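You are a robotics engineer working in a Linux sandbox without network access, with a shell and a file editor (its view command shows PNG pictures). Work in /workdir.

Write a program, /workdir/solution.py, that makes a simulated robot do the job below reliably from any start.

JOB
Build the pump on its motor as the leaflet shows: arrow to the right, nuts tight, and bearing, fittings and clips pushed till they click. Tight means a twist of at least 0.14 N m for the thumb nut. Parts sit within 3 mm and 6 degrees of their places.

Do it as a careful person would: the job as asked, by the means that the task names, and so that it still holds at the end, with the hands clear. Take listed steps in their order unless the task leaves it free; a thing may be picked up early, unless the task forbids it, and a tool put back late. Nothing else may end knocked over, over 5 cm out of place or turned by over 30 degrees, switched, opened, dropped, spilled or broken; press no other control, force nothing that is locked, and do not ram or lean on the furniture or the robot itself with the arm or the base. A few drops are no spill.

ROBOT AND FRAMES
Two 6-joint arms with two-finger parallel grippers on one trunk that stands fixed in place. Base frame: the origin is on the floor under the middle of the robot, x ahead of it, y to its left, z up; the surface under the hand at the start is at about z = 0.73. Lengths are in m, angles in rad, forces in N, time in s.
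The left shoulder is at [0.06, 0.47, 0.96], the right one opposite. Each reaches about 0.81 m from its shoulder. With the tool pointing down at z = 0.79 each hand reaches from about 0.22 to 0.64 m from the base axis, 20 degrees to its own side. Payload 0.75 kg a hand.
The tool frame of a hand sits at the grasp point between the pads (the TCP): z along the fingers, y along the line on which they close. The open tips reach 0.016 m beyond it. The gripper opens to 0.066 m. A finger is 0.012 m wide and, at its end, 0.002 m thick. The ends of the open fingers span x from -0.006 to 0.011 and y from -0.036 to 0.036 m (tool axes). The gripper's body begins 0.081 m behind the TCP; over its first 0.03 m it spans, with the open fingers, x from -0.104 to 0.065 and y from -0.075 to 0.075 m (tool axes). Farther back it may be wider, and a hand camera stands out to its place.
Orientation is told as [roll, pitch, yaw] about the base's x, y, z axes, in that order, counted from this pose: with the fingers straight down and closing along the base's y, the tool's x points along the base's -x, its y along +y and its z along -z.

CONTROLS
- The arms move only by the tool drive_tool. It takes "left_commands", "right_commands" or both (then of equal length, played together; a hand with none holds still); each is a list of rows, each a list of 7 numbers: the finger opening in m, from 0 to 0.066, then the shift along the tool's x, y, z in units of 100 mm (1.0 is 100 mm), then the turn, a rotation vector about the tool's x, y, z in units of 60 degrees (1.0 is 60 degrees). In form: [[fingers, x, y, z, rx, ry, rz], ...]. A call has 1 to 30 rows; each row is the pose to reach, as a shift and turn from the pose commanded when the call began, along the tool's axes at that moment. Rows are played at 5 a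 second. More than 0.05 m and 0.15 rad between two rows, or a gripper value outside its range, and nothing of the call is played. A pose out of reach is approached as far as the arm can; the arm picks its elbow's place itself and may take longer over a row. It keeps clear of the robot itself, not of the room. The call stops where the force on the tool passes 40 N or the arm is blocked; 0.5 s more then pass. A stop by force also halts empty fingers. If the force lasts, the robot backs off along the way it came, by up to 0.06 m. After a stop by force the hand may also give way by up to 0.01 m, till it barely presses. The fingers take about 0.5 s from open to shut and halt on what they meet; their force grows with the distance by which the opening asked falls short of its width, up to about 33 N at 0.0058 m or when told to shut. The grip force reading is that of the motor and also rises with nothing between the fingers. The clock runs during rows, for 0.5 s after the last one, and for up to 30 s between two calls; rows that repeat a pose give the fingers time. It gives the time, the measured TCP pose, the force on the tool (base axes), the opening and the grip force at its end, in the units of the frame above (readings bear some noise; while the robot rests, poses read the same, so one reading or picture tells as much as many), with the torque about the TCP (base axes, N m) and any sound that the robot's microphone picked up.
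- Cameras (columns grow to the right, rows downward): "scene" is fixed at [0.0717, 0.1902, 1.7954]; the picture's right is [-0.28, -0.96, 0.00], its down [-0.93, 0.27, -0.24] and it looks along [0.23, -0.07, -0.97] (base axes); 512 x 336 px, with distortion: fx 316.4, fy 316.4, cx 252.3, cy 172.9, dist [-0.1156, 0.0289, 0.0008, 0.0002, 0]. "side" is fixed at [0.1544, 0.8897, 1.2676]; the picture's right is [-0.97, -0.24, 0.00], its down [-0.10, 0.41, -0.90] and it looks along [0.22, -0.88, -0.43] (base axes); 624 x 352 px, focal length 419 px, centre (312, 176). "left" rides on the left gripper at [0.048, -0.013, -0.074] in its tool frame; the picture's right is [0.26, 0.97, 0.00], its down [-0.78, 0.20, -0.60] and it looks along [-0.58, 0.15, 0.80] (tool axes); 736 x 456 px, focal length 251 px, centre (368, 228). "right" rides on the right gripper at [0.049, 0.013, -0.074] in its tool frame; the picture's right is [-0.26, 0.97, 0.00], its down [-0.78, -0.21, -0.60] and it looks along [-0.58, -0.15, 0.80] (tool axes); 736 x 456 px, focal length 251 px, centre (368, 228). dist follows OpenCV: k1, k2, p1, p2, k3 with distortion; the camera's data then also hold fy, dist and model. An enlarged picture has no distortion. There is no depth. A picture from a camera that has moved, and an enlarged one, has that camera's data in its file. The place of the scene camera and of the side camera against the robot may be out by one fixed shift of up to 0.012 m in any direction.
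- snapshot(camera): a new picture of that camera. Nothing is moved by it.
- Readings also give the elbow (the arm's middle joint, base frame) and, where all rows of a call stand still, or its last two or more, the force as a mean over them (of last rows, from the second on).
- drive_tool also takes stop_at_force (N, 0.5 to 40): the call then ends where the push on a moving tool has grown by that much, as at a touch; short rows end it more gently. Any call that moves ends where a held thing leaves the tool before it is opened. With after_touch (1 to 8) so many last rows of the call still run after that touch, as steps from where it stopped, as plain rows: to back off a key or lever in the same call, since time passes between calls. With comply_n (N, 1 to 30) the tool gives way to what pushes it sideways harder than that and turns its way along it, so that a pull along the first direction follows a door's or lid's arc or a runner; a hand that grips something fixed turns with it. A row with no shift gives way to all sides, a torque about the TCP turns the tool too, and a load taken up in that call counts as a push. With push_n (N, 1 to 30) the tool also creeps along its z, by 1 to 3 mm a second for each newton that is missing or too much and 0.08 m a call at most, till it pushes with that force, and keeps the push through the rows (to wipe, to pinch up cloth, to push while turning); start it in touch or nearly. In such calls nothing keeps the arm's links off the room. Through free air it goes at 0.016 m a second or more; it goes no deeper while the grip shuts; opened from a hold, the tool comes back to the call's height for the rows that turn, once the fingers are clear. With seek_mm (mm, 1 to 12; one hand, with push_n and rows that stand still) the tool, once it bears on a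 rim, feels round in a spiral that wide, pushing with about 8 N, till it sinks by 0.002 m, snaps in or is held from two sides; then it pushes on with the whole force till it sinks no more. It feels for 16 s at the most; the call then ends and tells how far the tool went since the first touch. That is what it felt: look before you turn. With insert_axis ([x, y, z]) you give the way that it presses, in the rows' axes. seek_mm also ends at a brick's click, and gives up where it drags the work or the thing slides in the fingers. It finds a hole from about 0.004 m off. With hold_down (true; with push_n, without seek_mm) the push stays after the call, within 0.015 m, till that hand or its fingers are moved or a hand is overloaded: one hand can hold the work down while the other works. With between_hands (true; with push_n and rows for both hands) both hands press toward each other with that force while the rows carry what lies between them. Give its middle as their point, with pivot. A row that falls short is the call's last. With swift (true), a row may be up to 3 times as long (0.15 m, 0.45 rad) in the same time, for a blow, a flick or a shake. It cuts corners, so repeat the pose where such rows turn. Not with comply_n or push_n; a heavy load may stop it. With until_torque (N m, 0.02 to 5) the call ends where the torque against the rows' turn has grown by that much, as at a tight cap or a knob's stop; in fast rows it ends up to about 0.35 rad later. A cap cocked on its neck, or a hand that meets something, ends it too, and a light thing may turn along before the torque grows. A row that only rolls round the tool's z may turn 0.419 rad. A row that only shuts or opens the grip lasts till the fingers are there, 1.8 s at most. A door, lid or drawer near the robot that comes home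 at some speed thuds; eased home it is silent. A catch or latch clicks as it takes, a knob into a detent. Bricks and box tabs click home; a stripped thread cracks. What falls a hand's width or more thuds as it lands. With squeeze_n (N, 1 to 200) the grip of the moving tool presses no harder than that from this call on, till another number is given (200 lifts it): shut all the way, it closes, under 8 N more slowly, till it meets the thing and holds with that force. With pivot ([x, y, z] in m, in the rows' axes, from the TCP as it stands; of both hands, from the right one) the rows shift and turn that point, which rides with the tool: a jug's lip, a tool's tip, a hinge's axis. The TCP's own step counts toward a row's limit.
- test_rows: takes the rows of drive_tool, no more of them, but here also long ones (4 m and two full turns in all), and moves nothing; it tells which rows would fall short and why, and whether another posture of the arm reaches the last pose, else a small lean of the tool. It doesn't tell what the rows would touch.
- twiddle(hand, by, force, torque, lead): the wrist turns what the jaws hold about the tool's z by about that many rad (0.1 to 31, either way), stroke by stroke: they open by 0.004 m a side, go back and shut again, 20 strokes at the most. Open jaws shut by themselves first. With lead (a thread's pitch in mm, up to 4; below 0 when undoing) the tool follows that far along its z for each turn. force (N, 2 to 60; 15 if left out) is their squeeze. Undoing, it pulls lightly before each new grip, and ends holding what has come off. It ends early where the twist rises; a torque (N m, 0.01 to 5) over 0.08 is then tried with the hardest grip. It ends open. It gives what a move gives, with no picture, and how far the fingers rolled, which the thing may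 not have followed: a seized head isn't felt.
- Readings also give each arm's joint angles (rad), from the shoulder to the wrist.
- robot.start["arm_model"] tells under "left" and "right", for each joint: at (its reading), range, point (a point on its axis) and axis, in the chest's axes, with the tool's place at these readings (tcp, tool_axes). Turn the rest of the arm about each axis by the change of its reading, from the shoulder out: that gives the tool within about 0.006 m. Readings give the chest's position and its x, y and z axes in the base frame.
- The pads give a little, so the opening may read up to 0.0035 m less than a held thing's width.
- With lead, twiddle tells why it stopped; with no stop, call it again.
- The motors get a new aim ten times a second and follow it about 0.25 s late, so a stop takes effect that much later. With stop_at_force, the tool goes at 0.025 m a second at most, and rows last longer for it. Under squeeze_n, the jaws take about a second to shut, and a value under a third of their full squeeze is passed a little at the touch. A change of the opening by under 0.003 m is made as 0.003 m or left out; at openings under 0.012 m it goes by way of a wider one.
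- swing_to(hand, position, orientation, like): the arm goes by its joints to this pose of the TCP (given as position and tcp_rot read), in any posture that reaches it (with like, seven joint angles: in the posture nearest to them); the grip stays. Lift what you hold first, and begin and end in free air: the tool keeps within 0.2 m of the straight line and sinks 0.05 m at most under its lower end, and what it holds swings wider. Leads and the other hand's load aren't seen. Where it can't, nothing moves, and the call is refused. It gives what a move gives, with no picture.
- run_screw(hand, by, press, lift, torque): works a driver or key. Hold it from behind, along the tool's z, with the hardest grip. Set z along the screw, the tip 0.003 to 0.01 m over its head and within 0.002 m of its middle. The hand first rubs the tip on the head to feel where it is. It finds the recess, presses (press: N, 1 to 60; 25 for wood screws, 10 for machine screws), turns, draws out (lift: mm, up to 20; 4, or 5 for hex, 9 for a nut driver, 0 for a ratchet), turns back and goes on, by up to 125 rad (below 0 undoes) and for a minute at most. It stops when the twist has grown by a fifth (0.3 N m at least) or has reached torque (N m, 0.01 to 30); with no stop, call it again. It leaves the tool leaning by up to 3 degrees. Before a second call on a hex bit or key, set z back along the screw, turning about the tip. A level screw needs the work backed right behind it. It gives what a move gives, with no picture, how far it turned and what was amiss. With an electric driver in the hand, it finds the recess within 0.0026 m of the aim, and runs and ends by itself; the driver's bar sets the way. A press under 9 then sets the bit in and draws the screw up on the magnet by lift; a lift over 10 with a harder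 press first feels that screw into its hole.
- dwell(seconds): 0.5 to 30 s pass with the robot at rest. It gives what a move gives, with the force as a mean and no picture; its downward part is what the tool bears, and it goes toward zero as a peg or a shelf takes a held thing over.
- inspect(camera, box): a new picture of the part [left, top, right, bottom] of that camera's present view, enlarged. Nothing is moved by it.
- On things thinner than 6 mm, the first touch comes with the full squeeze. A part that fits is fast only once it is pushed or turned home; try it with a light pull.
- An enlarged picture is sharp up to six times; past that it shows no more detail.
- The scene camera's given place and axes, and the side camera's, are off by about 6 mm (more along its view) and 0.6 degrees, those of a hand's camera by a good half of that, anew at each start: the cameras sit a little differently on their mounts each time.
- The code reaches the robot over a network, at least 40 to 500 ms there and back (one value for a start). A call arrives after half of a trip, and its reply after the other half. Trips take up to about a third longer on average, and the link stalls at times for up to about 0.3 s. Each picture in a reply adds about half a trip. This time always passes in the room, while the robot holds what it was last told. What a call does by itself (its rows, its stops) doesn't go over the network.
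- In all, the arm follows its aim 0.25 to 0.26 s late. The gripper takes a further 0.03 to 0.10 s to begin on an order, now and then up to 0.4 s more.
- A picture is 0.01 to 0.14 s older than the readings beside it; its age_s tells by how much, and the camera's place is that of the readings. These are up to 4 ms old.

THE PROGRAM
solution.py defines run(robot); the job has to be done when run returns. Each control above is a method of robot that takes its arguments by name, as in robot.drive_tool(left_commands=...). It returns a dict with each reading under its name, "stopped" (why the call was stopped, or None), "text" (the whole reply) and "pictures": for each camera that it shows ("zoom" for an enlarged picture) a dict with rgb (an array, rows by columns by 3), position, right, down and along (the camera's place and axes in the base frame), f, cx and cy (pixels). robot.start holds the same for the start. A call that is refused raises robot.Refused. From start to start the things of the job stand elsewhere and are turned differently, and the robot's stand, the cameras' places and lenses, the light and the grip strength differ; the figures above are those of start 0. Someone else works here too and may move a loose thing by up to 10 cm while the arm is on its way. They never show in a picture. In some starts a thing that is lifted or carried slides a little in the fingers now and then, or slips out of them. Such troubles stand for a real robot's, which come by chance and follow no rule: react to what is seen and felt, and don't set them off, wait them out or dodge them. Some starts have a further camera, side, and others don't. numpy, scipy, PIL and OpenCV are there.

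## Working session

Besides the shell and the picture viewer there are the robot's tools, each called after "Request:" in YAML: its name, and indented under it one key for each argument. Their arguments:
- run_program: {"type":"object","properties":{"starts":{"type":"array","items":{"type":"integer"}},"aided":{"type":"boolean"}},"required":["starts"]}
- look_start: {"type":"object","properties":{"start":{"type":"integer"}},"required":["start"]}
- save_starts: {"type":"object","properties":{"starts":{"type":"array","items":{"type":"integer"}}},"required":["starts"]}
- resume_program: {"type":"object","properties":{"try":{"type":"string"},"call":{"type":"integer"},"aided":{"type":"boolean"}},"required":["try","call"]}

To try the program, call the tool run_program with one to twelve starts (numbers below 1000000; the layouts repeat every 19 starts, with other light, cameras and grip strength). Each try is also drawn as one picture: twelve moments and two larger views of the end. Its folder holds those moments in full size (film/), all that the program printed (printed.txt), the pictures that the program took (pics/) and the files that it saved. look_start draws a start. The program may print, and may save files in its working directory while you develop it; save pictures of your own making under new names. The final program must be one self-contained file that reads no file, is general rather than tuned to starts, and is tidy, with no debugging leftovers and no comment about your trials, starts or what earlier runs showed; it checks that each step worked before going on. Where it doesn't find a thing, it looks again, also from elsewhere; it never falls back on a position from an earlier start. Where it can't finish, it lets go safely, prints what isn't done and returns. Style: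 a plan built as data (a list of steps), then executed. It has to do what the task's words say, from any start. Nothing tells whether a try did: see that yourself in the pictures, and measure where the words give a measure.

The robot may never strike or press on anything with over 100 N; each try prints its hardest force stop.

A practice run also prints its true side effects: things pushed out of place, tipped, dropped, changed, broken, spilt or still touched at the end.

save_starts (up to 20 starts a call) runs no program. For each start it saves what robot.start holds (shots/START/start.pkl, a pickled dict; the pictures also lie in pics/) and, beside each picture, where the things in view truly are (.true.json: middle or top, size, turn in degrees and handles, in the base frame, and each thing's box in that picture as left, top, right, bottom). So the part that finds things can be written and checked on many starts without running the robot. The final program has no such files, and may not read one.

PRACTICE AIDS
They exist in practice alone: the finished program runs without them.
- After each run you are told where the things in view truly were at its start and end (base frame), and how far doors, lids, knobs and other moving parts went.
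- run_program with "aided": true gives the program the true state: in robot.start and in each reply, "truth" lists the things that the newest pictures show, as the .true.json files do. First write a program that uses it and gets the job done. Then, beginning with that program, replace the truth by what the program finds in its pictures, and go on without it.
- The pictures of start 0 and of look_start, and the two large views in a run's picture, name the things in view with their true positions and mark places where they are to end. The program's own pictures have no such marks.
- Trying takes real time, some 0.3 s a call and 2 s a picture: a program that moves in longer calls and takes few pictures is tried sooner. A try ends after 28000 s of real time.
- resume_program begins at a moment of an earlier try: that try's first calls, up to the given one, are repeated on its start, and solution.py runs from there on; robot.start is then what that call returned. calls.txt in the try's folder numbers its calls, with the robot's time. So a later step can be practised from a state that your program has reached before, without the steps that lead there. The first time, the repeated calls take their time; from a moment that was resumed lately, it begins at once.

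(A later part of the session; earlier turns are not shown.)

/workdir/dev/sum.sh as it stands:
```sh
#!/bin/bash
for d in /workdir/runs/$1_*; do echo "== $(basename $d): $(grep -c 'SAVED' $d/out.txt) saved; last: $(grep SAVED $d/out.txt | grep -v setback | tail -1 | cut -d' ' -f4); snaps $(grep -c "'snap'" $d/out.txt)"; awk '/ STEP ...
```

```bash
cd /workdir && dev/sum.sh 055 2>&1 | cut -c1-220 | head -150
```

```text
== 055_start20: 26 saved; last: clip_2; snaps 5
 <> [111 165s] EXTRA holder [330.85 141.49 736.79]
 <> [111 165s] EXTRA clip [ 411.21 -475.33 733.21]
 <cover > [492 929s] ROBOT drive_tool stopped in row 12 (right hand): the held thing left the tool; the commanded pose is now the measured one []
 <cover > [492 929s] SETBACK the right arm was stopped on its way
== 055_start23: 27 saved; last: clip_2; snaps 5
 <> [106 144s] EXTRA holder [448.88 278.4 734.11]
 <> [106 144s] EXTRA clip [ 461.46 -356.5 732.82]
 <thumb nut 4> [1470 2825s] ROBOT drive_tool stopped in row 3 (right hand): the force on the tool passed its limit at 46 N (the readings are from after the stop); the commanded pose 
 <fitting 1 > [1545 2974s] SETBACK the fitting 1 isn't seen in its place
 <fitting 1 > [1560 3002s] ROBOT drive_tool None [('heard', 'thud')]
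 <fitting 1 > [1581 3065s] ROBOT drive_tool stopped in row 7 (left hand): the arm was blocked; the commanded pose is now the measured one []
 <fitting 1 > [1583 3069s] ROBOT drive_tool None [('heard', 'thud')]
 <fitting 1 > [1606 3112s] SETBACK the fitting 1 isn't seen in its place
== 055_start24: 25 saved; last: clip_2; snaps 5
 <> [113 175s] EXTRA clip [ 509.3 -389.01 735.76]
 <> [113 175s] EXTRA holder [399.35 192.42 738.62]
== 055_start29: 34 saved; last: clip_2; snaps 5
 <> [1 3s] ROBOT drive_tool stopped in row 23 (left hand): the arm was blocked; the commanded pose is now the measured one []
 <> [1 3s] SETBACK the left arm was stopped on its way
 <> [3 5s] ROBOT SHORT left hand out of reach, approached as far as the arm can: row 1 (row 1: joint 3, 5 at its end (1 is at the shoulder); short by 0.006 m and 0.017 rad
 <> [3 5s] SETBACK the left arm was stopped on its way
 <> [5 7s] ROBOT SHORT left hand out of reach, approached as far as the arm can: row 3 (row 3: joint 3, 5 at its end (1 is at the shoulder); short by 0.036 m and 0.0 rad)
 <> [5 7s] SETBACK the left arm was stopped on its way
 <> [7 8s] ROBOT SHORT left hand out of reach, approached as far as the arm can: row 3 (row 3: joint 3, 5 at its end (1 is at the shoulder); short by 0.033 m and 0.0 rad)
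 <> [7 8s] SETBACK the left arm was stopped on its way
 <> [9 10s] ROBOT SHORT left hand out of reach, approached as far as the arm can: row 3 (row 3: joint 3, 5 at its end (1 is at the shoulder); short by 0.028 m and 0.0 rad)
 <> [9 10s] SETBACK the left arm was stopped on its way
 <> [11 11s] ROBOT SHORT left hand out of reach, approached as far as the arm can: row 3 (row 3: joint 5 at its end (1 is at the shoulder); short by 0.029 m and 0.0 rad)
 <> [11 11s] SETBACK the left arm was stopped on its way
 <> [13 13s] ROBOT SHORT left hand out of reach, approached as far as the arm can: row 3 (row 3: joint 5 at its end (1 is at the shoulder); short by 0.031 m and 0.0 rad)
 <> [13 13s] SETBACK the left arm was stopped on its way
 <> [15 14s] ROBOT SHORT left hand out of reach, approached as far as the arm can: row 3 (row 3: joint 5 at its end (1 is at the shoulder); short by 0.028 m and 0.0 rad)
 <> [15 14s] SETBACK the left arm was stopped on its way
 <> [135 173s] EXTRA clip [ 473.15 -321.31 737.09]
 <> [135 173s] EXTRA holder [381.81 155.99 737.58]
 <diaphragm > [227 309s] ROBOT drive_tool stopped in row 3 (right hand): the held thing left the tool; the commanded pose is now the measured one []
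 <thumb nut 4> [853 1771s] ROBOT drive_tool stopped in row 7 (right hand): the held thing left the tool; the commanded pose is now the measured one []
 <thumb nut 4> [853 1772s] SETBACK the thumb nut isn't in the fingers
== 055_start33: 26 saved; last: clip_2; snaps 5
 <> [104 155s] EXTRA clip [347.54 55.33 735.02]
 <> [104 155s] EXTRA holder [334.82 478.63 733.67]
 <diaphragm > [180 280s] ROBOT drive_tool stopped in row 3 (left hand): the held thing left the tool; the commanded pose is now the measured one []
 <cartridge 4 > [377 686s] ROBOT SHORT left hand out of reach, approached as far as the arm can: row 2 (row 2: the arm would meet the robot's body; short by 0.006 m and 0.0 rad)
 <cartridge 4 > [377 686s] SETBACK the hand was stopped on its way to the cartridge
== 055_start35: 26 saved; last: clip_2; snaps 5
 <> [109 155s] EXTRA holder [342.11 173.66 734.47]
 <> [109 155s] EXTRA clip [ 481.52 -519.2 733.8 ]
 <diaphragm > [214 321s] SETBACK the diaphragm can't be made out in the fingers
== 055_start37: 25 saved; last: clip_2; snaps 5
 <> [102 145s] EXTRA clip [ 430.77 -402.07 735.84]
 <> [102 145s] EXTRA holder [337.41 173.08 732.63]
== 055_start38: 38 saved; last: clip_1; snaps 4
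 <> [128 202s] EXTRA clip [ 456.86 -249.17 734.61]
 <> [128 202s] EXTRA holder [391.71 274.66 732.54]
 <bearing housing > [203 330s] ROBOT drive_tool stopped in row 10 (left hand): the held thing left the tool; the commanded pose is now the measured one []
 <bearing housing > [203 330s] SETBACK the bearing housing isn't in the fingers
 <diaphragm > [267 451s] SETBACK the diaphragm can't be made out in the fingers
 <thumb nut 1> [569 1209s] ROBOT drive_tool stopped in row 8 (left hand): the held thing left the tool; the commanded pose is now the measured one [('heard', 'thud')]
 <thumb nut 1> [569 1209s] SETBACK the left arm was stopped on its way
 <thumb nut 2> [869 1890s] SETBACK the fingers don't find the thumb nut 2
 <clip 2 > [1579 3555s] ROBOT drive_tool stopped in row 21 (left hand): the held thing left the tool; the commanded pose is now the measured one [('heard', 'thud')]
 <clip 2 > [1579 3555s] SETBACK the left arm was stopped on its way
 <clip 2 > [1610 3601s] SETBACK the clip isn't in the fingers
 <clip 2 > [1720 3779s] SETBACK the clip doesn't come to hand the right way
 <clip 2 > [1818 3929s] SETBACK the clip doesn't come to hand the right way
 <clip 2 > [1916 4082s] SETBACK the clip doesn't come to hand the right way
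 <clip 2 > [2014 4229s] SETBACK the clip doesn't come to hand the right way
 <clip 2 > [2116 4376s] SETBACK the clip doesn't come to hand the right way
 <clip 2 > [2216 4528s] SETBACK the clip doesn't come to hand the right way
 <clip 2 > [2312 4671s] SETBACK the clip doesn't come to hand the right way
 <clip 2 > [2410 4824s] SETBACK the clip doesn't come to hand the right way
 <clip 2 > [2411 4825s] FAILED the clip doesn't come to hand the right way
```

```bash
cd /workdir && wc -l dev/src/* 2>/dev/null; ls dev | head -80; cat dev/build.sh; cat dev/final.py
```

```text
__pycache__
base0.py
build.sh
cal0.pkl
cal3.pkl
cart.pkl
ed.py
env.py
final.py
finger.pkl
hook.py
last_dev.py
m.png
m2.png
mont.py
motors.pkl
o.sh
o1.txt
o2.txt
side.pkl
src_051
sum.sh
t1.py
t10.py
t11.py
t12.py
t13.py
t14.py
t15.py
t16.py
t17.py
t18.py
t19.py
t2.py
t20.py
t21.py
t22.py
t23.py
t24.py
t25.py
t26.py
t26b.py
t26c.py
t27.py
t28.py
t3.py
t30.py
t31.py
t32.py
t33.py
t34.py
t35.py
t36.py
t37.py
t38.py
t39.py
t4.py
t40.py
t41.py
t42.py
t43.py
t44.py
t45.py
t46.py
t47.py
t48.py
t49.py
t5.py
t50.py
t51.py
t52.py
t53.py
t54.py
t55.py
t56.py
t57.py
t58.py
t59.py
t6.py
t60.py
#!/bin/bash
# usage: build.sh [extra dev files]  -> /workdir/solution.py
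cd /workdir; { for f in src/*.py; do cat $f; echo; echo; done; for f in "$@"; do cat dev/$f; echo; done; } > solution.py; python3 -m py_compile solution.py && wc -l solution.py
"""Builds the self-contained solution.py from src, without the development calls."""
import ast,glob,re,sys
DEV={'log','note','keep_scan','trace_move','setback','bends'}
text='\n\n'.join(open(f).read().rstrip('\n')+'\n' for f in sorted(glob.glob('/workdir/src/*.py')))
lines=text.split('\n'); drop=set()
for node in ast.walk(ast.parse(text)):
    if isinstance(node,ast.Expr) and isinstance(node.value,ast.Call) and getattr(node.value.func,'id',None) in DEV:
        drop|=set(range(node.lineno-1,node.end_lineno))
out='\n'.join(l for i,l in enumerate(lines) if i not in drop)
ast.parse(out); assert not re.search(r'\bKK\b|\btr\(',out)
open(sys.argv[1] if len(sys.argv)>1 else '/workdir/solution.py','w').write(out); print(len(out.split('\n')),'lines; longest',max(map(len,out.split('\n'))))
```

```bash
cd /workdir && wc -l src/*; cat src/a_head.py src/b_geom.py src/f_kin.py src/f_parts.py
```

```text
    34 src/a_head.py
    92 src/b_geom.py
   154 src/c_shape.py
   192 src/d_view.py
   115 src/e_models.py
    64 src/f_kin.py
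   151 src/f_parts.py
   276 src/g_arm.py
   144 src/h_sight.py
   263 src/i_bench.py
   217 src/j_route.py
   245 src/k_work.py
   278 src/l_join.py
   115 src/m_screw.py
    40 src/n_plan.py
  2380 total
"""Builds the quad pump on its motor.

The arms' readings are too rough for the fits of the job, so every grasp and every joint is
steered by sight: edge models of the parts are fitted to the hand cameras' pictures.
"""
import contextlib
import itertools

import cv2
import numpy as np
from scipy.spatial import ConvexHull, cKDTree
from scipy.spatial.transform import Rotation

MM = 0.001
DEG = np.pi / 180
X, Y, Z = np.eye(3)
HANDS = ("left", "right")
TABLE = 0.73
MOTOR_FOOT = TABLE + 0.002


class Setback(Exception):
    """Something didn't go as meant; the step may be tried again."""

    weight = 1


class Impasse(Setback):
    """A setback that trying again will hardly mend."""

    weight = 3


TROUBLES = (Setback, ValueError, ArithmeticError, LookupError, RuntimeError, cv2.error)
# ---------------------------------------------------------------- frames


def unit(v):
    v = np.asarray(v, float)
    return v / np.maximum(np.linalg.norm(v, axis=-1, keepdims=True), 1e-12)


def norm(v):
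    return float(np.linalg.norm(v))


def wrap(angle):
    return (angle + np.pi) % (2 * np.pi) - np.pi


def rot(vector):
    return cv2.Rodrigues(np.asarray(vector, float))[0]


def rotvec(matrix):
    return Rotation.from_matrix(matrix[:3, :3]).as_rotvec()


def frame(rotation=None, origin=(0, 0, 0)):
    pose = np.eye(4)
    if rotation is not None:
        pose[:3, :3] = rotation[:3, :3]
    pose[:3, 3] = origin
    return pose


def shift(x=0.0, y=0.0, z=0.0):
    return frame(None, (x, y, z))


def turn(vector):
    return frame(rot(vector))


def inv(pose):
    return frame(pose[:3, :3].T, -pose[:3, :3].T @ pose[:3, 3])


def apply(pose, points):
    return np.asarray(points, float) @ pose[:3, :3].T + pose[:3, 3]


def moved(pose, step):
    """The pose shifted by step[:3] and turned about its origin by step[3:], in the outer axes."""
    step = np.concatenate([step, np.zeros(6 - len(step))])
    return frame(rot(step[3:]) @ pose[:3, :3], pose[:3, 3] + step[:3])


def gap(pose, start):
    """The step that moves start to pose."""
    return np.concatenate([pose[:3, 3] - start[:3, 3], rotvec(pose[:3, :3] @ start[:3, :3].T)])


def blend(start, end, share):
    return moved(start, share * gap(end, start))


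def align(a, b):
    """The smallest turn that takes direction a to direction b."""
    axis = np.cross(a, b)
    if norm(axis) < 1e-9 and np.dot(a, b) < 0:
        return rot(np.pi * unit(np.cross(a, X if abs(a[0]) < 0.9 * norm(a) else Y)))
    return rot(unit(axis) * np.arctan2(norm(axis), np.dot(a, b)))


def angle_between(a, b):
    return float(np.arctan2(norm(np.cross(a, b)), np.dot(a, b)))


def heading(v):
    return float(np.arctan2(v[1], v[0]))


def cross_matrix(v):
    return np.array([[0, -v[2], v[1]], [v[2], 0, -v[0]], [-v[1], v[0], 0]])


def spread(shifts, turns, axes=None, lever=None):
    """Covariance of a step, from deviations along the given axes; the turns act through a lever."""
    sigma = np.concatenate([np.broadcast_to(shifts, 3), np.broadcast_to(turns, 3)])
    root = np.diag(sigma)
    if axes is not None:
        root = np.kron(np.eye(2), axes[:3, :3]) @ root
    if lever is not None:
        root[:3] -= cross_matrix(lever) @ root[3:]
    return root @ root.T
# ---------------------------------------------------------------- arm geometry

JOINTS = [0, 1, 3, 4, 5, 6]
FINGERS_DOWN = np.diag([-1.0, 1.0, -1.0])


class Linkage:
    """Waist, shoulder, elbow and a spherical wrist, from the robot's own account of them."""

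    def __init__(self, model, chest):
        self.zero, self.limits, points, axes = (np.array(model[key], float)[JOINTS]
                                                for key in ("at", "range", "point", "axis"))
        self.points, self.axes = points + chest, unit(axes)
        tool_axes = Rotation.from_matrix(np.transpose(model["tool_axes"])).as_matrix()
        self.tool = frame(tool_axes, np.add(model["tcp"], chest))
        straight_wrist = self.zero * (1, 1, 1, 0, 0, 0)
        self.tool, self.points, self.axes = self.forward(straight_wrist)
        self.zero = straight_wrist
        self.shoulder = self.points[1]
        self.upper, self.fore = self.points[2] - self.shoulder, self.points[4] - self.points[2]
        self.length = norm(self.upper) + norm(self.fore)
        self.wrist_in_tool = apply(inv(self.tool), self.points[4])

    def forward(self, angles):
        """The tool's pose, and a point and the direction of each joint's axis."""
        chain, points, axes = np.eye(4), [], []
        for point, axis, angle in zip(self.points, self.axes, angles - self.zero):
            points.append(apply(chain, point))
            axes.append(chain[:3, :3] @ axis)
            spin = rot(axis * angle)
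            chain = chain @ frame(spin, point - spin @ point)
        return chain @ self.tool, np.array(points), np.array(axes)

    def jacobian(self, angles):
        tool, points, axes = self.forward(angles)
        return np.hstack([np.cross(axes, tool[:3, 3] - points), axes]).T

    def slack(self, poses):
        """How much farther the wrist could go from the shoulder."""
        wrist = poses[..., :3, :3] @ self.wrist_in_tool + poses[..., :3, 3]
        return self.length - np.linalg.norm(wrist - self.shoulder, axis=-1)

    def solve(self, poses):
        """Joint angles for each pose, with the elbow up; not a number where it is out of reach."""
        def about(axis, a, b):
            return np.arctan2(np.cross(a, b) @ axis, (a * b).sum(axis=-1) - (a @ axis) * (b @ axis))

        def spin(axis, angle):
            cross, angle = cross_matrix(axis), np.asarray(angle)[..., None, None]
            return np.eye(3) + np.sin(angle) * cross + (1 - np.cos(angle)) * (cross @ cross)
        reach = poses[..., :3, :3] @ self.wrist_in_tool + poses[..., :3, 3] - self.shoulder
        cosine = ((reach ** 2).sum(axis=-1) - self.upper @ self.upper - self.fore @ self.fore) / (
            2 * norm(self.upper) * norm(self.fore))
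        waist_axis, pitch_axis, elbow_axis, roll_axis, bend_axis, spin_axis = self.axes
        elbow = np.arccos(np.where(np.abs(cosine) < 1, cosine, np.nan)) - about(elbow_axis, self.upper, self.fore)
        waist = about(waist_axis, self.upper + self.fore, reach)
        pitch = about(pitch_axis, self.upper + spin(elbow_axis, elbow) @ self.fore,
                      (spin(waist_axis, -waist) @ reach[..., None])[..., 0])
        arm = spin(waist_axis, waist) @ spin(pitch_axis, pitch) @ spin(elbow_axis, elbow)
        basis = np.column_stack([roll_axis, bend_axis, np.cross(roll_axis, bend_axis)])
        rest = basis.T @ np.swapaxes(arm, -1, -2) @ poses[..., :3, :3] @ self.tool[:3, :3].T @ basis
        wrist = (np.arctan2(rest[..., 1, 0], -rest[..., 2, 0]), np.arccos(np.clip(rest[..., 0, 0], -1, 1)),
                 np.arctan2(rest[..., 0, 1], rest[..., 0, 2]) * np.sign(spin_axis @ roll_axis))
        return self.zero + np.stack([waist, pitch, elbow, *wrist], axis=-1)
# ---------------------------------------------------------------- kinds of things

ROUND = 24
GRIP_OVERRUN = 0.0003


def spins(count):
    return np.array([turn(2 * np.pi * k / count * Z) for k in range(count)])


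def hoop(radius, z, count=16):
    return np.column_stack([circle(radius, count), np.full(count, z)]) * MM


class Mark:
    """A patch of colour that tells a thing from itself turned round, and the mix of channels that shows it."""

    def __init__(self, marked, plain, mix, reverse):
        self.patches, self.mix, self.reverse = (marked, plain), mix, reverse

    def evidence(self, shape, pose, view, blockers):
        eye, tones = view.pose[:3, 3], []
        for patch, share in zip(self.patches, (0.5, 0.2)):
            points = apply(pose, patch[~shape.hides(patch, apply(inv(pose), eye), -0.06 * MM)])
            points = points[~blockers.hides(points, eye, 0.8 * MM) & view.holds(view.project(points)[0])]
            if len(points) < 3:
                return 0.0
            tones.append(np.quantile(np.log(view.colours(points) + 6) @ self.mix, share))
        return tones[0] - tones[1] - 0.5


WINGS = np.array([(x, s * y, 30) for x, y in ((5, 4.5), (5, 6.5), (7, 5), (9, 4.6)) for s in (-1, 1)]) * MM
ARROW = Mark(WINGS, WINGS * (-1, 1, 1), (0, 3, 0), turn(np.pi * Z))
BLACK_END = Mark(np.vstack([hoop(2.5, 18), hoop(4.3, 17.5)]),
                 np.vstack([hoop(6, 5), hoop(6, 12), hoop(5.4, 17)]), (-1.6, 1.6, 0), shift(z=0.018) @ turn(np.pi * X))


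class Kind:
    """A model with its tints against the wood, its symmetry about z, the sides that it may lie on, and the
    pinches by which it is held and pushed."""

    def __init__(self, name, shape, tints, folds, downs, pinches=(), pushes=(), mass=0.01, squash=None, mark=None):
        self.name, self.shape, self.tints, self.folds = name, shape, np.reshape(tints, (-1, 2)), folds
        self.mass, self.squash, self.mark = mass, squash, mark
        self.gripped = shape.narrowed(1 - (squash + GRIP_OVERRUN) / pinches[0].width) if squash else shape
        self.vertices, self.cloud = shape.vertices(), shape.cloud(0.003)
        self.middle = (self.vertices.min(axis=0) + self.vertices.max(axis=0)) / 2
        self.radius = np.linalg.norm(self.vertices - self.middle, axis=1).max()
        self.rests, self.is_plate = [self.rest(down) for down in downs], self.radius > 0.035
        ways = [(pinch, way) for pinch in pinches for way in ((1, -1) if folds % 2 or pinch.line[2] else (1,))]
        self.grasps = [Grasp(pinch, lean, way) for pinch, way in ways for lean in np.arange(-180, 180, 7.5) * DEG]
        self.makeshifts = [Grasp(pinch, lean, way, aside) for pinch, way in ways
                           for lean in np.arange(-180, 180, 3.75) * DEG for aside in (0, -0.003, 0.003)]
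        self.pushes = [Grasp(pinch, lean, push=True) for pinch in pushes for lean in np.arange(-67.5, 68, 7.5) * DEG]

    def rest(self, down):
        """The pose on a level surface through the origin, with that side down and the middle over it."""
        pose = frame(align(down, -Z))
        return moved(pose, -np.append(apply(pose, self.middle)[:2], apply(pose, self.vertices)[:, 2].min()))

    def yaws(self, rest):
        """The distinct ways to turn the resting thing about the vertical."""
        count = 24 // self.folds if abs(rest[2, 2]) > 0.9 else 24
        return spins(24)[:count]

    def settled(self, pose, ground):
        """The resting pose nearest to this one, on a surface of that height."""
        rest = max(self.rests, key=lambda rest: self.likeness(rest, pose))
        twin = max(spins(self.folds), key=lambda twin: (rest @ twin)[2, :3] @ pose[2, :3])
        level = frame(align(pose[:3, :3] @ (rest @ twin)[2, :3], Z) @ pose[:3, :3])
        return moved(level, np.append((apply(pose, self.middle) - apply(level, self.middle))[:2], ground + rest[2, 3]))

    def twin(self, pose, like):
        """The pose, turned within the kind's symmetry to be as near as can be to another."""
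        relative = pose[:3, :3].T @ like[:3, :3]
        angle = np.arctan2(relative[1, 0] - relative[0, 1], relative[0, 0] + relative[1, 1])
        pitch = 2 * np.pi / self.folds
        return pose @ turn((angle if self.folds == ROUND else round(angle / pitch) * pitch) * Z)

    def likeness(self, rest, pose):
        return ((rest @ spins(self.folds))[:, 2, :3] @ pose[2, :3]).max()

    def is_reversed(self, pose, view, blockers):
        if not self.mark:
            return False
        own, other = (self.mark.evidence(self.shape, p, view, blockers) for p in (pose, pose @ self.mark.reverse))
        log("   mark", self.name, round(own, 2), round(other, 2))
        return other > own + 0.2

    def resembles(self, tint):
        return any(norm(tint - own) < 0.2 + 0.35 * norm(own) for own in self.tints)


class Pinch:
    """Where the fingertips go on a part, their closing line and their opening (in mm), what that costs, and how
    much more if the part is to be seated so."""

    def __init__(self, point, line, width, cost=0.0, clumsy=0.0):
        self.point, self.line, self.width = np.multiply(point, MM), unit(line), width * MM
        self.cost, self.clumsy = cost, clumsy


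class Grasp:
    """A pinch at a lean, perhaps with the part nearer to one finger: the part's pose in the tool's frame."""

    def __init__(self, pinch, lean, way=1, aside=0.0, push=False):
        self.tip = TIP + push * np.sign(lean) * 0.005 * X + aside * Y
        axes = align(Y, way * pinch.line) @ rot(-lean * Y) @ FINGERS_DOWN
        self.pose = inv(frame(axes, pinch.point - axes @ self.tip))
        self.width, self.clumsy, self.lean = pinch.width, pinch.clumsy, lean
        self.cost = pinch.cost + 3 * push * lean ** 2 + 100 * abs(aside)


class Thing:
    """A thing and its pose: in the base frame on the table, in the motor's frame on the pump, and in the
    tool's frame, with its width between the fingers, in a hand."""

    def __init__(self, kind, pose, width=None):
        self.kind, self.pose, self.width, self.cost = kind, pose, width, 0
        self.anchor, self.sure, self.unseen = None, True, 0

    def middle(self):
        return apply(self.pose, self.kind.middle)

    def is_perched(self):
        """Whether the loose thing lies on top of the pump."""
        return bool(self.middle()[2] > MOTOR_FOOT + 0.08)


GREY, BRASS = (-0.16, 0.23), (0.08, -0.42)
BEARING = Kind("bearing", bearing_shape(), [(0.03, 0.06), (0.15, -0.12)], ROUND, [-Z],
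               [Pinch(5 * Z, X, 29), Pinch(7 * Z, X, 29, 0.2)], [Pinch(17 * Z, X, 12)], mass=0.04)
HOUSING = Kind("bearing housing", plate_shape(0, 22, [(17.2, [(0, 0)])]), GREY, 4, [-Z], [Pinch(9 * Z, X, 58)],
               [Pinch(25 * Z, X, 44)], mass=0.08)
DIAPHRAGM = Kind("diaphragm", plate_shape(7, 11, [(6.56, BORES), (8.63, BORES)]).drum(10, 0, 10, 7), (0.17, -0.34),
                 4, [-Z], [Pinch(6 * Z, X, 58)], [Pinch(14 * Z, X + Y, 10)], squash=0.0015)
VALVE_PLATE = Kind("valve plate", plate_shape(0, 12, [(6.32, BORES)]), GREY, 4, [-Z],
                   [Pinch(4.5 * Z, X, 58), Pinch(6.5 * Z, X, 58, 0.2)], [Pinch(15 * Z, X + Y, 10)], mass=0.04)
CARTRIDGE = Kind("cartridge", cartridge_shape(), (0.45, 0.05), ROUND, [-Z, X, Z], [Pinch(12 * Z, X, 12)],
                 [Pinch(21 * Z, X, 2)], mark=BLACK_END)
COVER = Kind("cover", cover_shape(), GREY, 1, [-Z],
             [Pinch(14 * Z, Y, 58), Pinch((0, 17, 20), X, 58, 3), Pinch((0, -17, 20), X, 58, 3)],
             [Pinch(33 * Z, X, 10), Pinch(33 * Z, Y, 10)], mass=0.08, mark=ARROW)
KNURL = Pinch(7.5 * Z, X, 20)
NUT = Kind("thumb nut", nut_shape(), BRASS, ROUND, [-Z, X, Z], [KNURL], mass=0.02)
FITTING = Kind("fitting", fitting_shape(), GREY, 6, [X], [Pinch(24 * Z, X, 24)], [Pinch(33 * Z, X, 17.5)])
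CLIP = Kind("clip", clip_shape(), (-0.64, 0.77), 2, [Y, -Z, X, Z],
            [Pinch(27 * Z, X, 28, clumsy=6), Pinch(26 * Z, Y, 13), Pinch(29 * Z, Y, 13, 0.4),
             Pinch((11.5, 0, 17), Z, 34, 1.5, np.inf)], [Pinch(37 * Z, X, 17)])
HOLDER = Kind("holder", holder_shape(), (-0.33, 0.42), 4, [-Z])
KINDS = (BEARING, HOUSING, DIAPHRAGM, VALVE_PLATE, CARTRIDGE, COVER, NUT, FITTING, CLIP, HOLDER)
```

```bash
cd /workdir && cat src/g_arm.py
```

```text
# ---------------------------------------------------------------- moving an arm

FRICTION_BAND = np.array([4.5, 2.0, 7.0, 2.5, 3.0, 6.5]) * 1e-3
REST_SCATTER = np.array([1.5, 2.0, 2.0, 3.0, 3.0, 3.0]) * 1e-3
STIFFNESS = np.array([88.0, 220.0, 220.0, 55.0, 100.0, 45.0])
END_ROOM = np.array([0.1, 0.025, 0.025, 0.1, 0.067, 0.1])
ROW_SHIFT, ROW_TURN, ASTRAY = 0.045, 0.135, 0.25
PUSH_SHARES = (0.4, 0.7, 1, 1, 1, 1, 0.6, 0.3)


class Friction:
    """A Kalman filter over what keeps the joints short of their aims: the offset of the commanded pose,
    a drifting rest, each joint's friction, the shoulder's friction under load, and weights that sag."""

    COMMAND, DRIFT, BAND, LOAD = slice(0, 6), slice(6, 12), slice(12, 19), 22

    def __init__(self, linkage, joints):
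        self.linkage = linkage
        self.state = np.concatenate([np.zeros(12), FRICTION_BAND, [0.27, 0.5, 0.76, 0.05, 0]])
        self.cov = np.diag([*[0] * 6, *REST_SCATTER, *0.2 * FRICTION_BAND, 0.05, 0.2, 0.2, 0.06, 0]) ** 2
        self.bounds = np.outer((0.4, 1.7), self.state[self.BAND])
        self.lose_command(joints)

    def reset(self, index, value, deviation):
        self.state[index], self.cov[index], self.cov[:, index] = value, 0, 0
        index = np.arange(len(self.state))[index]
        self.cov[index, index] = np.square(deviation)

    def lose_command(self, joints):
        self.anchor = self.linkage.forward(joints)[0][:3, 3]
        self.reset(self.COMMAND, 0, [0.006] * 3 + [0.015] * 3)

    def doubt(self):
        """Makes the next rest count for more."""
        self.cov[self.DRIFT, self.DRIFT] += np.diag(1.3 * REST_SCATTER) ** 2

    def bear(self, mass):
        self.reset(self.LOAD, mass, 0.5 * mass)

    def rows(self, joints, way):
        tool, points, axes = self.linkage.forward(joints)
        weights = 9.81 * np.array([(np.cross(place - points, Z) * axes).sum(axis=1) * (np.arange(6) < last)
                                   for place, last in ((points[2], 2), (points[4], 3), (tool[:3, 3], 6))]).T
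        weights /= STIFFNESS[:, None]
        lever = np.eye(6)
        lever[:3, 3:] = -cross_matrix(tool[:3, 3] - self.anchor)
        command = np.linalg.pinv(self.linkage.jacobian(joints), 0.005) @ lever
        loaded = way * np.eye(6)[1] * abs(weights[1] @ (0.8, 1.0, 0.5 + self.state[self.LOAD]))
        return np.column_stack([-command, np.eye(6), np.eye(6) * way, loaded, weights, weights[:, 2]])

    def offset(self, joints, way=0):
        return self.rows(joints, way) @ self.state

    def learn(self, joints, miss, travel, way, distance):
        """Takes in a rest: `travel` is how far each joint has gone since it last turned round."""
        self.cov[self.DRIFT, self.DRIFT] += np.diag(REST_SCATTER * min(0.2 + 2 * distance, 1)) ** 2
        sliding = (np.abs(way) == 1) & (travel * way > 0.002)
        rows = self.rows(joints, np.where(np.abs(travel) > 0.002, np.sign(travel), way))
        doubt = rows @ self.cov @ rows.T + np.diag(REST_SCATTER ** 2 * np.where(sliding, 1, 4))
        miss = miss - rows @ self.state
        doubt *= np.sqrt(max(miss @ np.linalg.solve(doubt, miss) / 60, 1))
        gain = self.cov @ rows.T @ np.linalg.inv(doubt)
        self.state += gain @ miss
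        self.cov -= gain @ rows @ self.cov
        self.state[self.BAND] = np.clip(self.state[self.BAND], *self.bounds)


class Errors:
    """A Kalman filter over what the readings miss: each arm's joint offsets, play and tool mount, and
    the motor's pose."""

    PLAY = np.array([2.5, 1.5, 1.5, 2.0, 2.0, 2.0]) * 1e-3
    MOTOR = slice(36, 42)

    def __init__(self):
        arm = [0.015, 0.007, 0.007, 0.06, 0.06, 0.06, *self.PLAY, *[0.001] * 3, *[0.005] * 3]
        self.cov = np.diag(arm + arm + [0.1, 0.1, 0.001, 0.002, 0.002, 0.04]) ** 2
        self.state, self.motor_guess = np.zeros(42), shift(0.45, 0, MOTOR_FOOT)

    def block(self, side, k):
        first = 18 * HANDS.index(side) + 6 * k
        return slice(first, first + 6)

    def joints(self, side):
        return self.state[self.block(side, 0)] + self.state[self.block(side, 1)]

    def mount(self, side):
        return moved(np.eye(4), self.state[self.block(side, 2)])

    def motor(self):
        return moved(self.motor_guess, self.state[self.MOTOR])

    def loosen(self, side, travel):
        """After a move the play seen before it says less."""
        play, kept = self.block(side, 1), 0.9 * np.exp(-np.abs(travel) / 0.06)
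        self.state[play] *= kept
        self.cov[play] *= kept[:, None]
        self.cov[:, play] *= kept
        self.cov[play, play] += np.diag((1 - kept ** 2) * self.PLAY ** 2)

    def slope(self, arm, point, on_motor):
        """How each error would seem to move a thing at that point, as the arm's camera sees it."""
        tool, slope, lever = arm.tool(), np.zeros((6, 42)), np.eye(6)
        lever[:3, 3:] = -cross_matrix(point - tool[:3, 3])
        slope[:, self.block(arm.side, 0)] = slope[:, self.block(arm.side, 1)] = arm.linkage.jacobian(arm.posture())
        slope[:, self.block(arm.side, 2)] = np.kron(np.eye(2), tool[:3, :3])
        slope = -lever @ slope
        if on_motor:
            slope[:, self.MOTOR] = np.eye(6)
            slope[:3, 39:] = -cross_matrix(point - self.motor()[:3, 3])
        return slope

    def update(self, slope, prior_cov, step, cov):
        """Takes in a fit that moved by `step` from its prior and left the covariance `cov`."""
        gain = self.cov @ slope.T @ np.linalg.inv(prior_cov)
        change = gain @ step
        self.state += change
        self.cov += np.diag((0.04 * change) ** 2) - gain @ (prior_cov - cov) @ gain.T


class Arm:
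    """One arm, driven by its joints. `errors` holds what sight has shown to be wrong in its readings."""

    def __init__(self, robot, side, errors):
        self.robot, self.side, self.errors = robot, side, errors
        self.linkage = Linkage(robot.start["arm_model"][side], robot.start["chest position"])
        self.outward, self.clicks, self.jaws = np.sign(self.linkage.shoulder[1]), 0, WIDEST
        self.read(robot.start)
        self.friction = Friction(self.linkage, self.joints)
        self.aim = self.joints + self.friction.offset(self.joints)
        self.picture = View(robot.start["pictures"][side])
        self.camera = inv(self.linkage.forward(self.joints)[0]) @ self.picture.pose
        self.held, self.slipped = None, False

    def read(self, reply):
        def get(name):
            return reply[f"{self.side}_{name}"]
        self.joints, self.opening = np.array(get("joint angles"))[JOINTS], get("opening")
        self.force = np.array(reply.get(f"{self.side}_mean force") or get("wrist_force"))
        self.torque = np.array(get("torque"))
        self.clicks += "snap" in str(reply.get("heard"))

    def posture(self):
        return self.joints + self.errors.joints(self.side)

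    def tool_at(self, posture):
        return self.linkage.forward(posture)[0] @ self.errors.mount(self.side)

    def tool(self):
        return self.tool_at(self.posture())

    def limits(self):
        return self.linkage.limits.T + self.errors.joints(self.side)

    def posture_for(self, tool):
        """The posture for each pose, with every joint kept short of its ends."""
        low, high = self.limits()
        return np.clip(self.linkage.solve(tool @ inv(self.errors.mount(self.side))), low + END_ROOM, high - END_ROOM)

    def send(self, aims, jaws=None):
        """Plays the joint aims, one a row; tells why the robot stopped, if it did."""
        before, stopped = self.joints, None
        self.jaws = self.jaws if jaws is None else jaws
        for first in range(0, len(aims), 30):
            origin = inv(self.linkage.forward(self.aim)[0])
            steps = [origin @ self.linkage.forward(aim)[0] for aim in aims[first:first + 30]]
            rows = [[float(v) for v in (self.jaws, *step[:3, 3] * 10, *rotvec(step) / (60 * DEG))] for step in steps]
            reply = self.robot.drive_tool(**{f"{self.side}_commands": rows})
            self.read(reply)
            self.aim = aims[first + len(rows) - 1]
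            short = "out of reach" in reply["text"] or np.abs(self.joints - self.aim).max() > ASTRAY
            stopped = reply["stopped"] or ("a row fell short" if short else None)
            if stopped:
                log("   STOP", stopped, self.joints, self.aim)
                self.slipped |= "left the tool" in stopped
                self.lose_aim()
                break
        self.errors.loosen(self.side, self.joints - before)
        return stopped

    def lose_aim(self):
        """After a stop the robot aims at about where the arm is."""
        self.friction.lose_command(self.joints)
        self.aim = self.joints + self.friction.offset(self.joints)

    def spaced(self, aims):
        """The aims, with rows put between those that lie too far apart."""
        rows = [self.aim]
        for aim in aims:
            start, count = rows[-1], 0
            while True:
                count += 1
                part = [start + (aim - start) * k / count for k in range(count + 1)]
                poses = [self.linkage.forward(q)[0] for q in part]
                steps = [gap(b, a) for a, b in zip(poses, poses[1:])]
                if all(norm(s[:3]) < ROW_SHIFT and norm(s[3:]) < ROW_TURN for s in steps):
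                    break
            rows += part[1:]
        return rows[1:]

    def follow(self, postures, free=True, settle=3):
        """Goes through the postures, each joint led by its friction, and comes to rest at the last."""
        if np.isnan(postures).any():
            raise Setback("out of reach")
        before, shown = self.joints, self.errors.joints(self.side)
        goals = np.array(postures) - shown
        aims, way, turned = [], np.zeros(6), before
        for step, goal in zip(np.diff([before, *goals], axis=0), goals):
            turned = np.where(way * step < 0, goal - step, turned)
            way = np.clip(np.where(way * step < 0, 0, way) + step / 0.001, -1, 1)
            aims.append(goal + self.friction.offset(goal, way))
        rows = self.spaced(aims + aims[-1:] * settle + [goals[-1] + self.friction.offset(goals[-1])])
        stopped = self.send(rows)
        trace_move(self, goals[-1], before, way)
        if free and not stopped:
            self.friction.learn(self.joints, aims[-1] - self.joints, self.joints - turned, way,
                                norm(self.joints - before))
        return stopped

    def line(self, start, end, pace):
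        """Postures on the straight way between two tool poses, `pace` metres apart."""
        step = gap(end, start)
        count = int(np.ceil(max(norm(step[:3]), 0.2 * norm(step[3:]), 1e-9) / pace))
        postures = self.posture_for(np.array([blend(start, end, (k + 1) / count) for k in range(count)]))
        if np.isnan(postures).any():
            raise Setback("out of reach")
        return postures

    def glide(self, tool, pace=0.008, free=True):
        return self.follow(self.line(self.tool(), tool, pace), free)

    def press(self, force, point, tool, stir=0.0):
        """Leans on a point with that force, a share of which may circle sideways, and eases off again so that a
        click falls within the call. Each joint aims beyond its place by what the force bends it back."""
        posture = self.posture_for(tool)
        if np.isnan(posture).any():
            raise Setback("out of reach")
        forces = np.outer(PUSH_SHARES, force)
        if stir:
            sideways = circle(stir * norm(force), 8) @ align(Z, force)[:, :2].T
            forces = np.insert(forces, 4, force + np.tile(sideways, (2, 1)), axis=0)
        loads = np.hstack([forces, np.cross(point - self.tool_at(posture)[:3, 3], forces)])
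        rest = posture - self.errors.joints(self.side)
        return self.send(self.spaced([rest + bend + self.friction.offset(rest, np.clip(bend / 0.003, -1, 1))
                                      for bend in loads @ self.linkage.jacobian(posture) / STIFFNESS]))

    def ease(self):
        """Takes any push off the hand, where it stands."""
        rest = self.joints + self.friction.offset(self.joints)
        if np.abs(rest - self.aim).max() > 0.008:
            self.send(self.spaced([(rest + self.aim) / 2, rest, rest]))

    def grip(self, width):
        self.send([self.aim] * 3, np.clip(width, 0, WIDEST))

    def carry(self, thing):
        """Notes what the hand holds from now on, if anything."""
        self.held, self.slipped = thing, False
        self.friction.bear(thing.kind.mass if thing else 0)

    def has_lost(self):
        """Whether the part has left the fingers: they close after a hard one, but not after a soft one."""
        return bool(self.held and (self.opening < 0.6 * self.held.width or self.held.kind.squash and self.slipped))

    def look(self, points=None, margin=0.01, most=5.0):
        """A picture of the hand's camera, enlarged round the points; its pose is in the tool's frame."""
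        if points is None:
            return View(self.robot.snapshot(camera=self.side)["pictures"][self.side], self.camera)
        pixels, depth = self.picture.placed(self.tool() @ self.camera).project(points)
        size = self.picture.size
        pad = (margin * self.picture.f / depth)[:, None]
        low, high = np.clip((pixels - pad).min(axis=0), 0, size), np.clip((pixels + pad).max(axis=0), 0, size)
        half = size / 2 * np.clip(((high - low) / size).max(), 1 / most, 1)
        middle = np.clip((low + high) / 2, half, size - half)
        window = [int(round(v)) for v in (*(middle - half), *(middle + half))]
        return View(self.robot.inspect(camera=self.side, box=window)["pictures"]["zoom"], self.camera)
```

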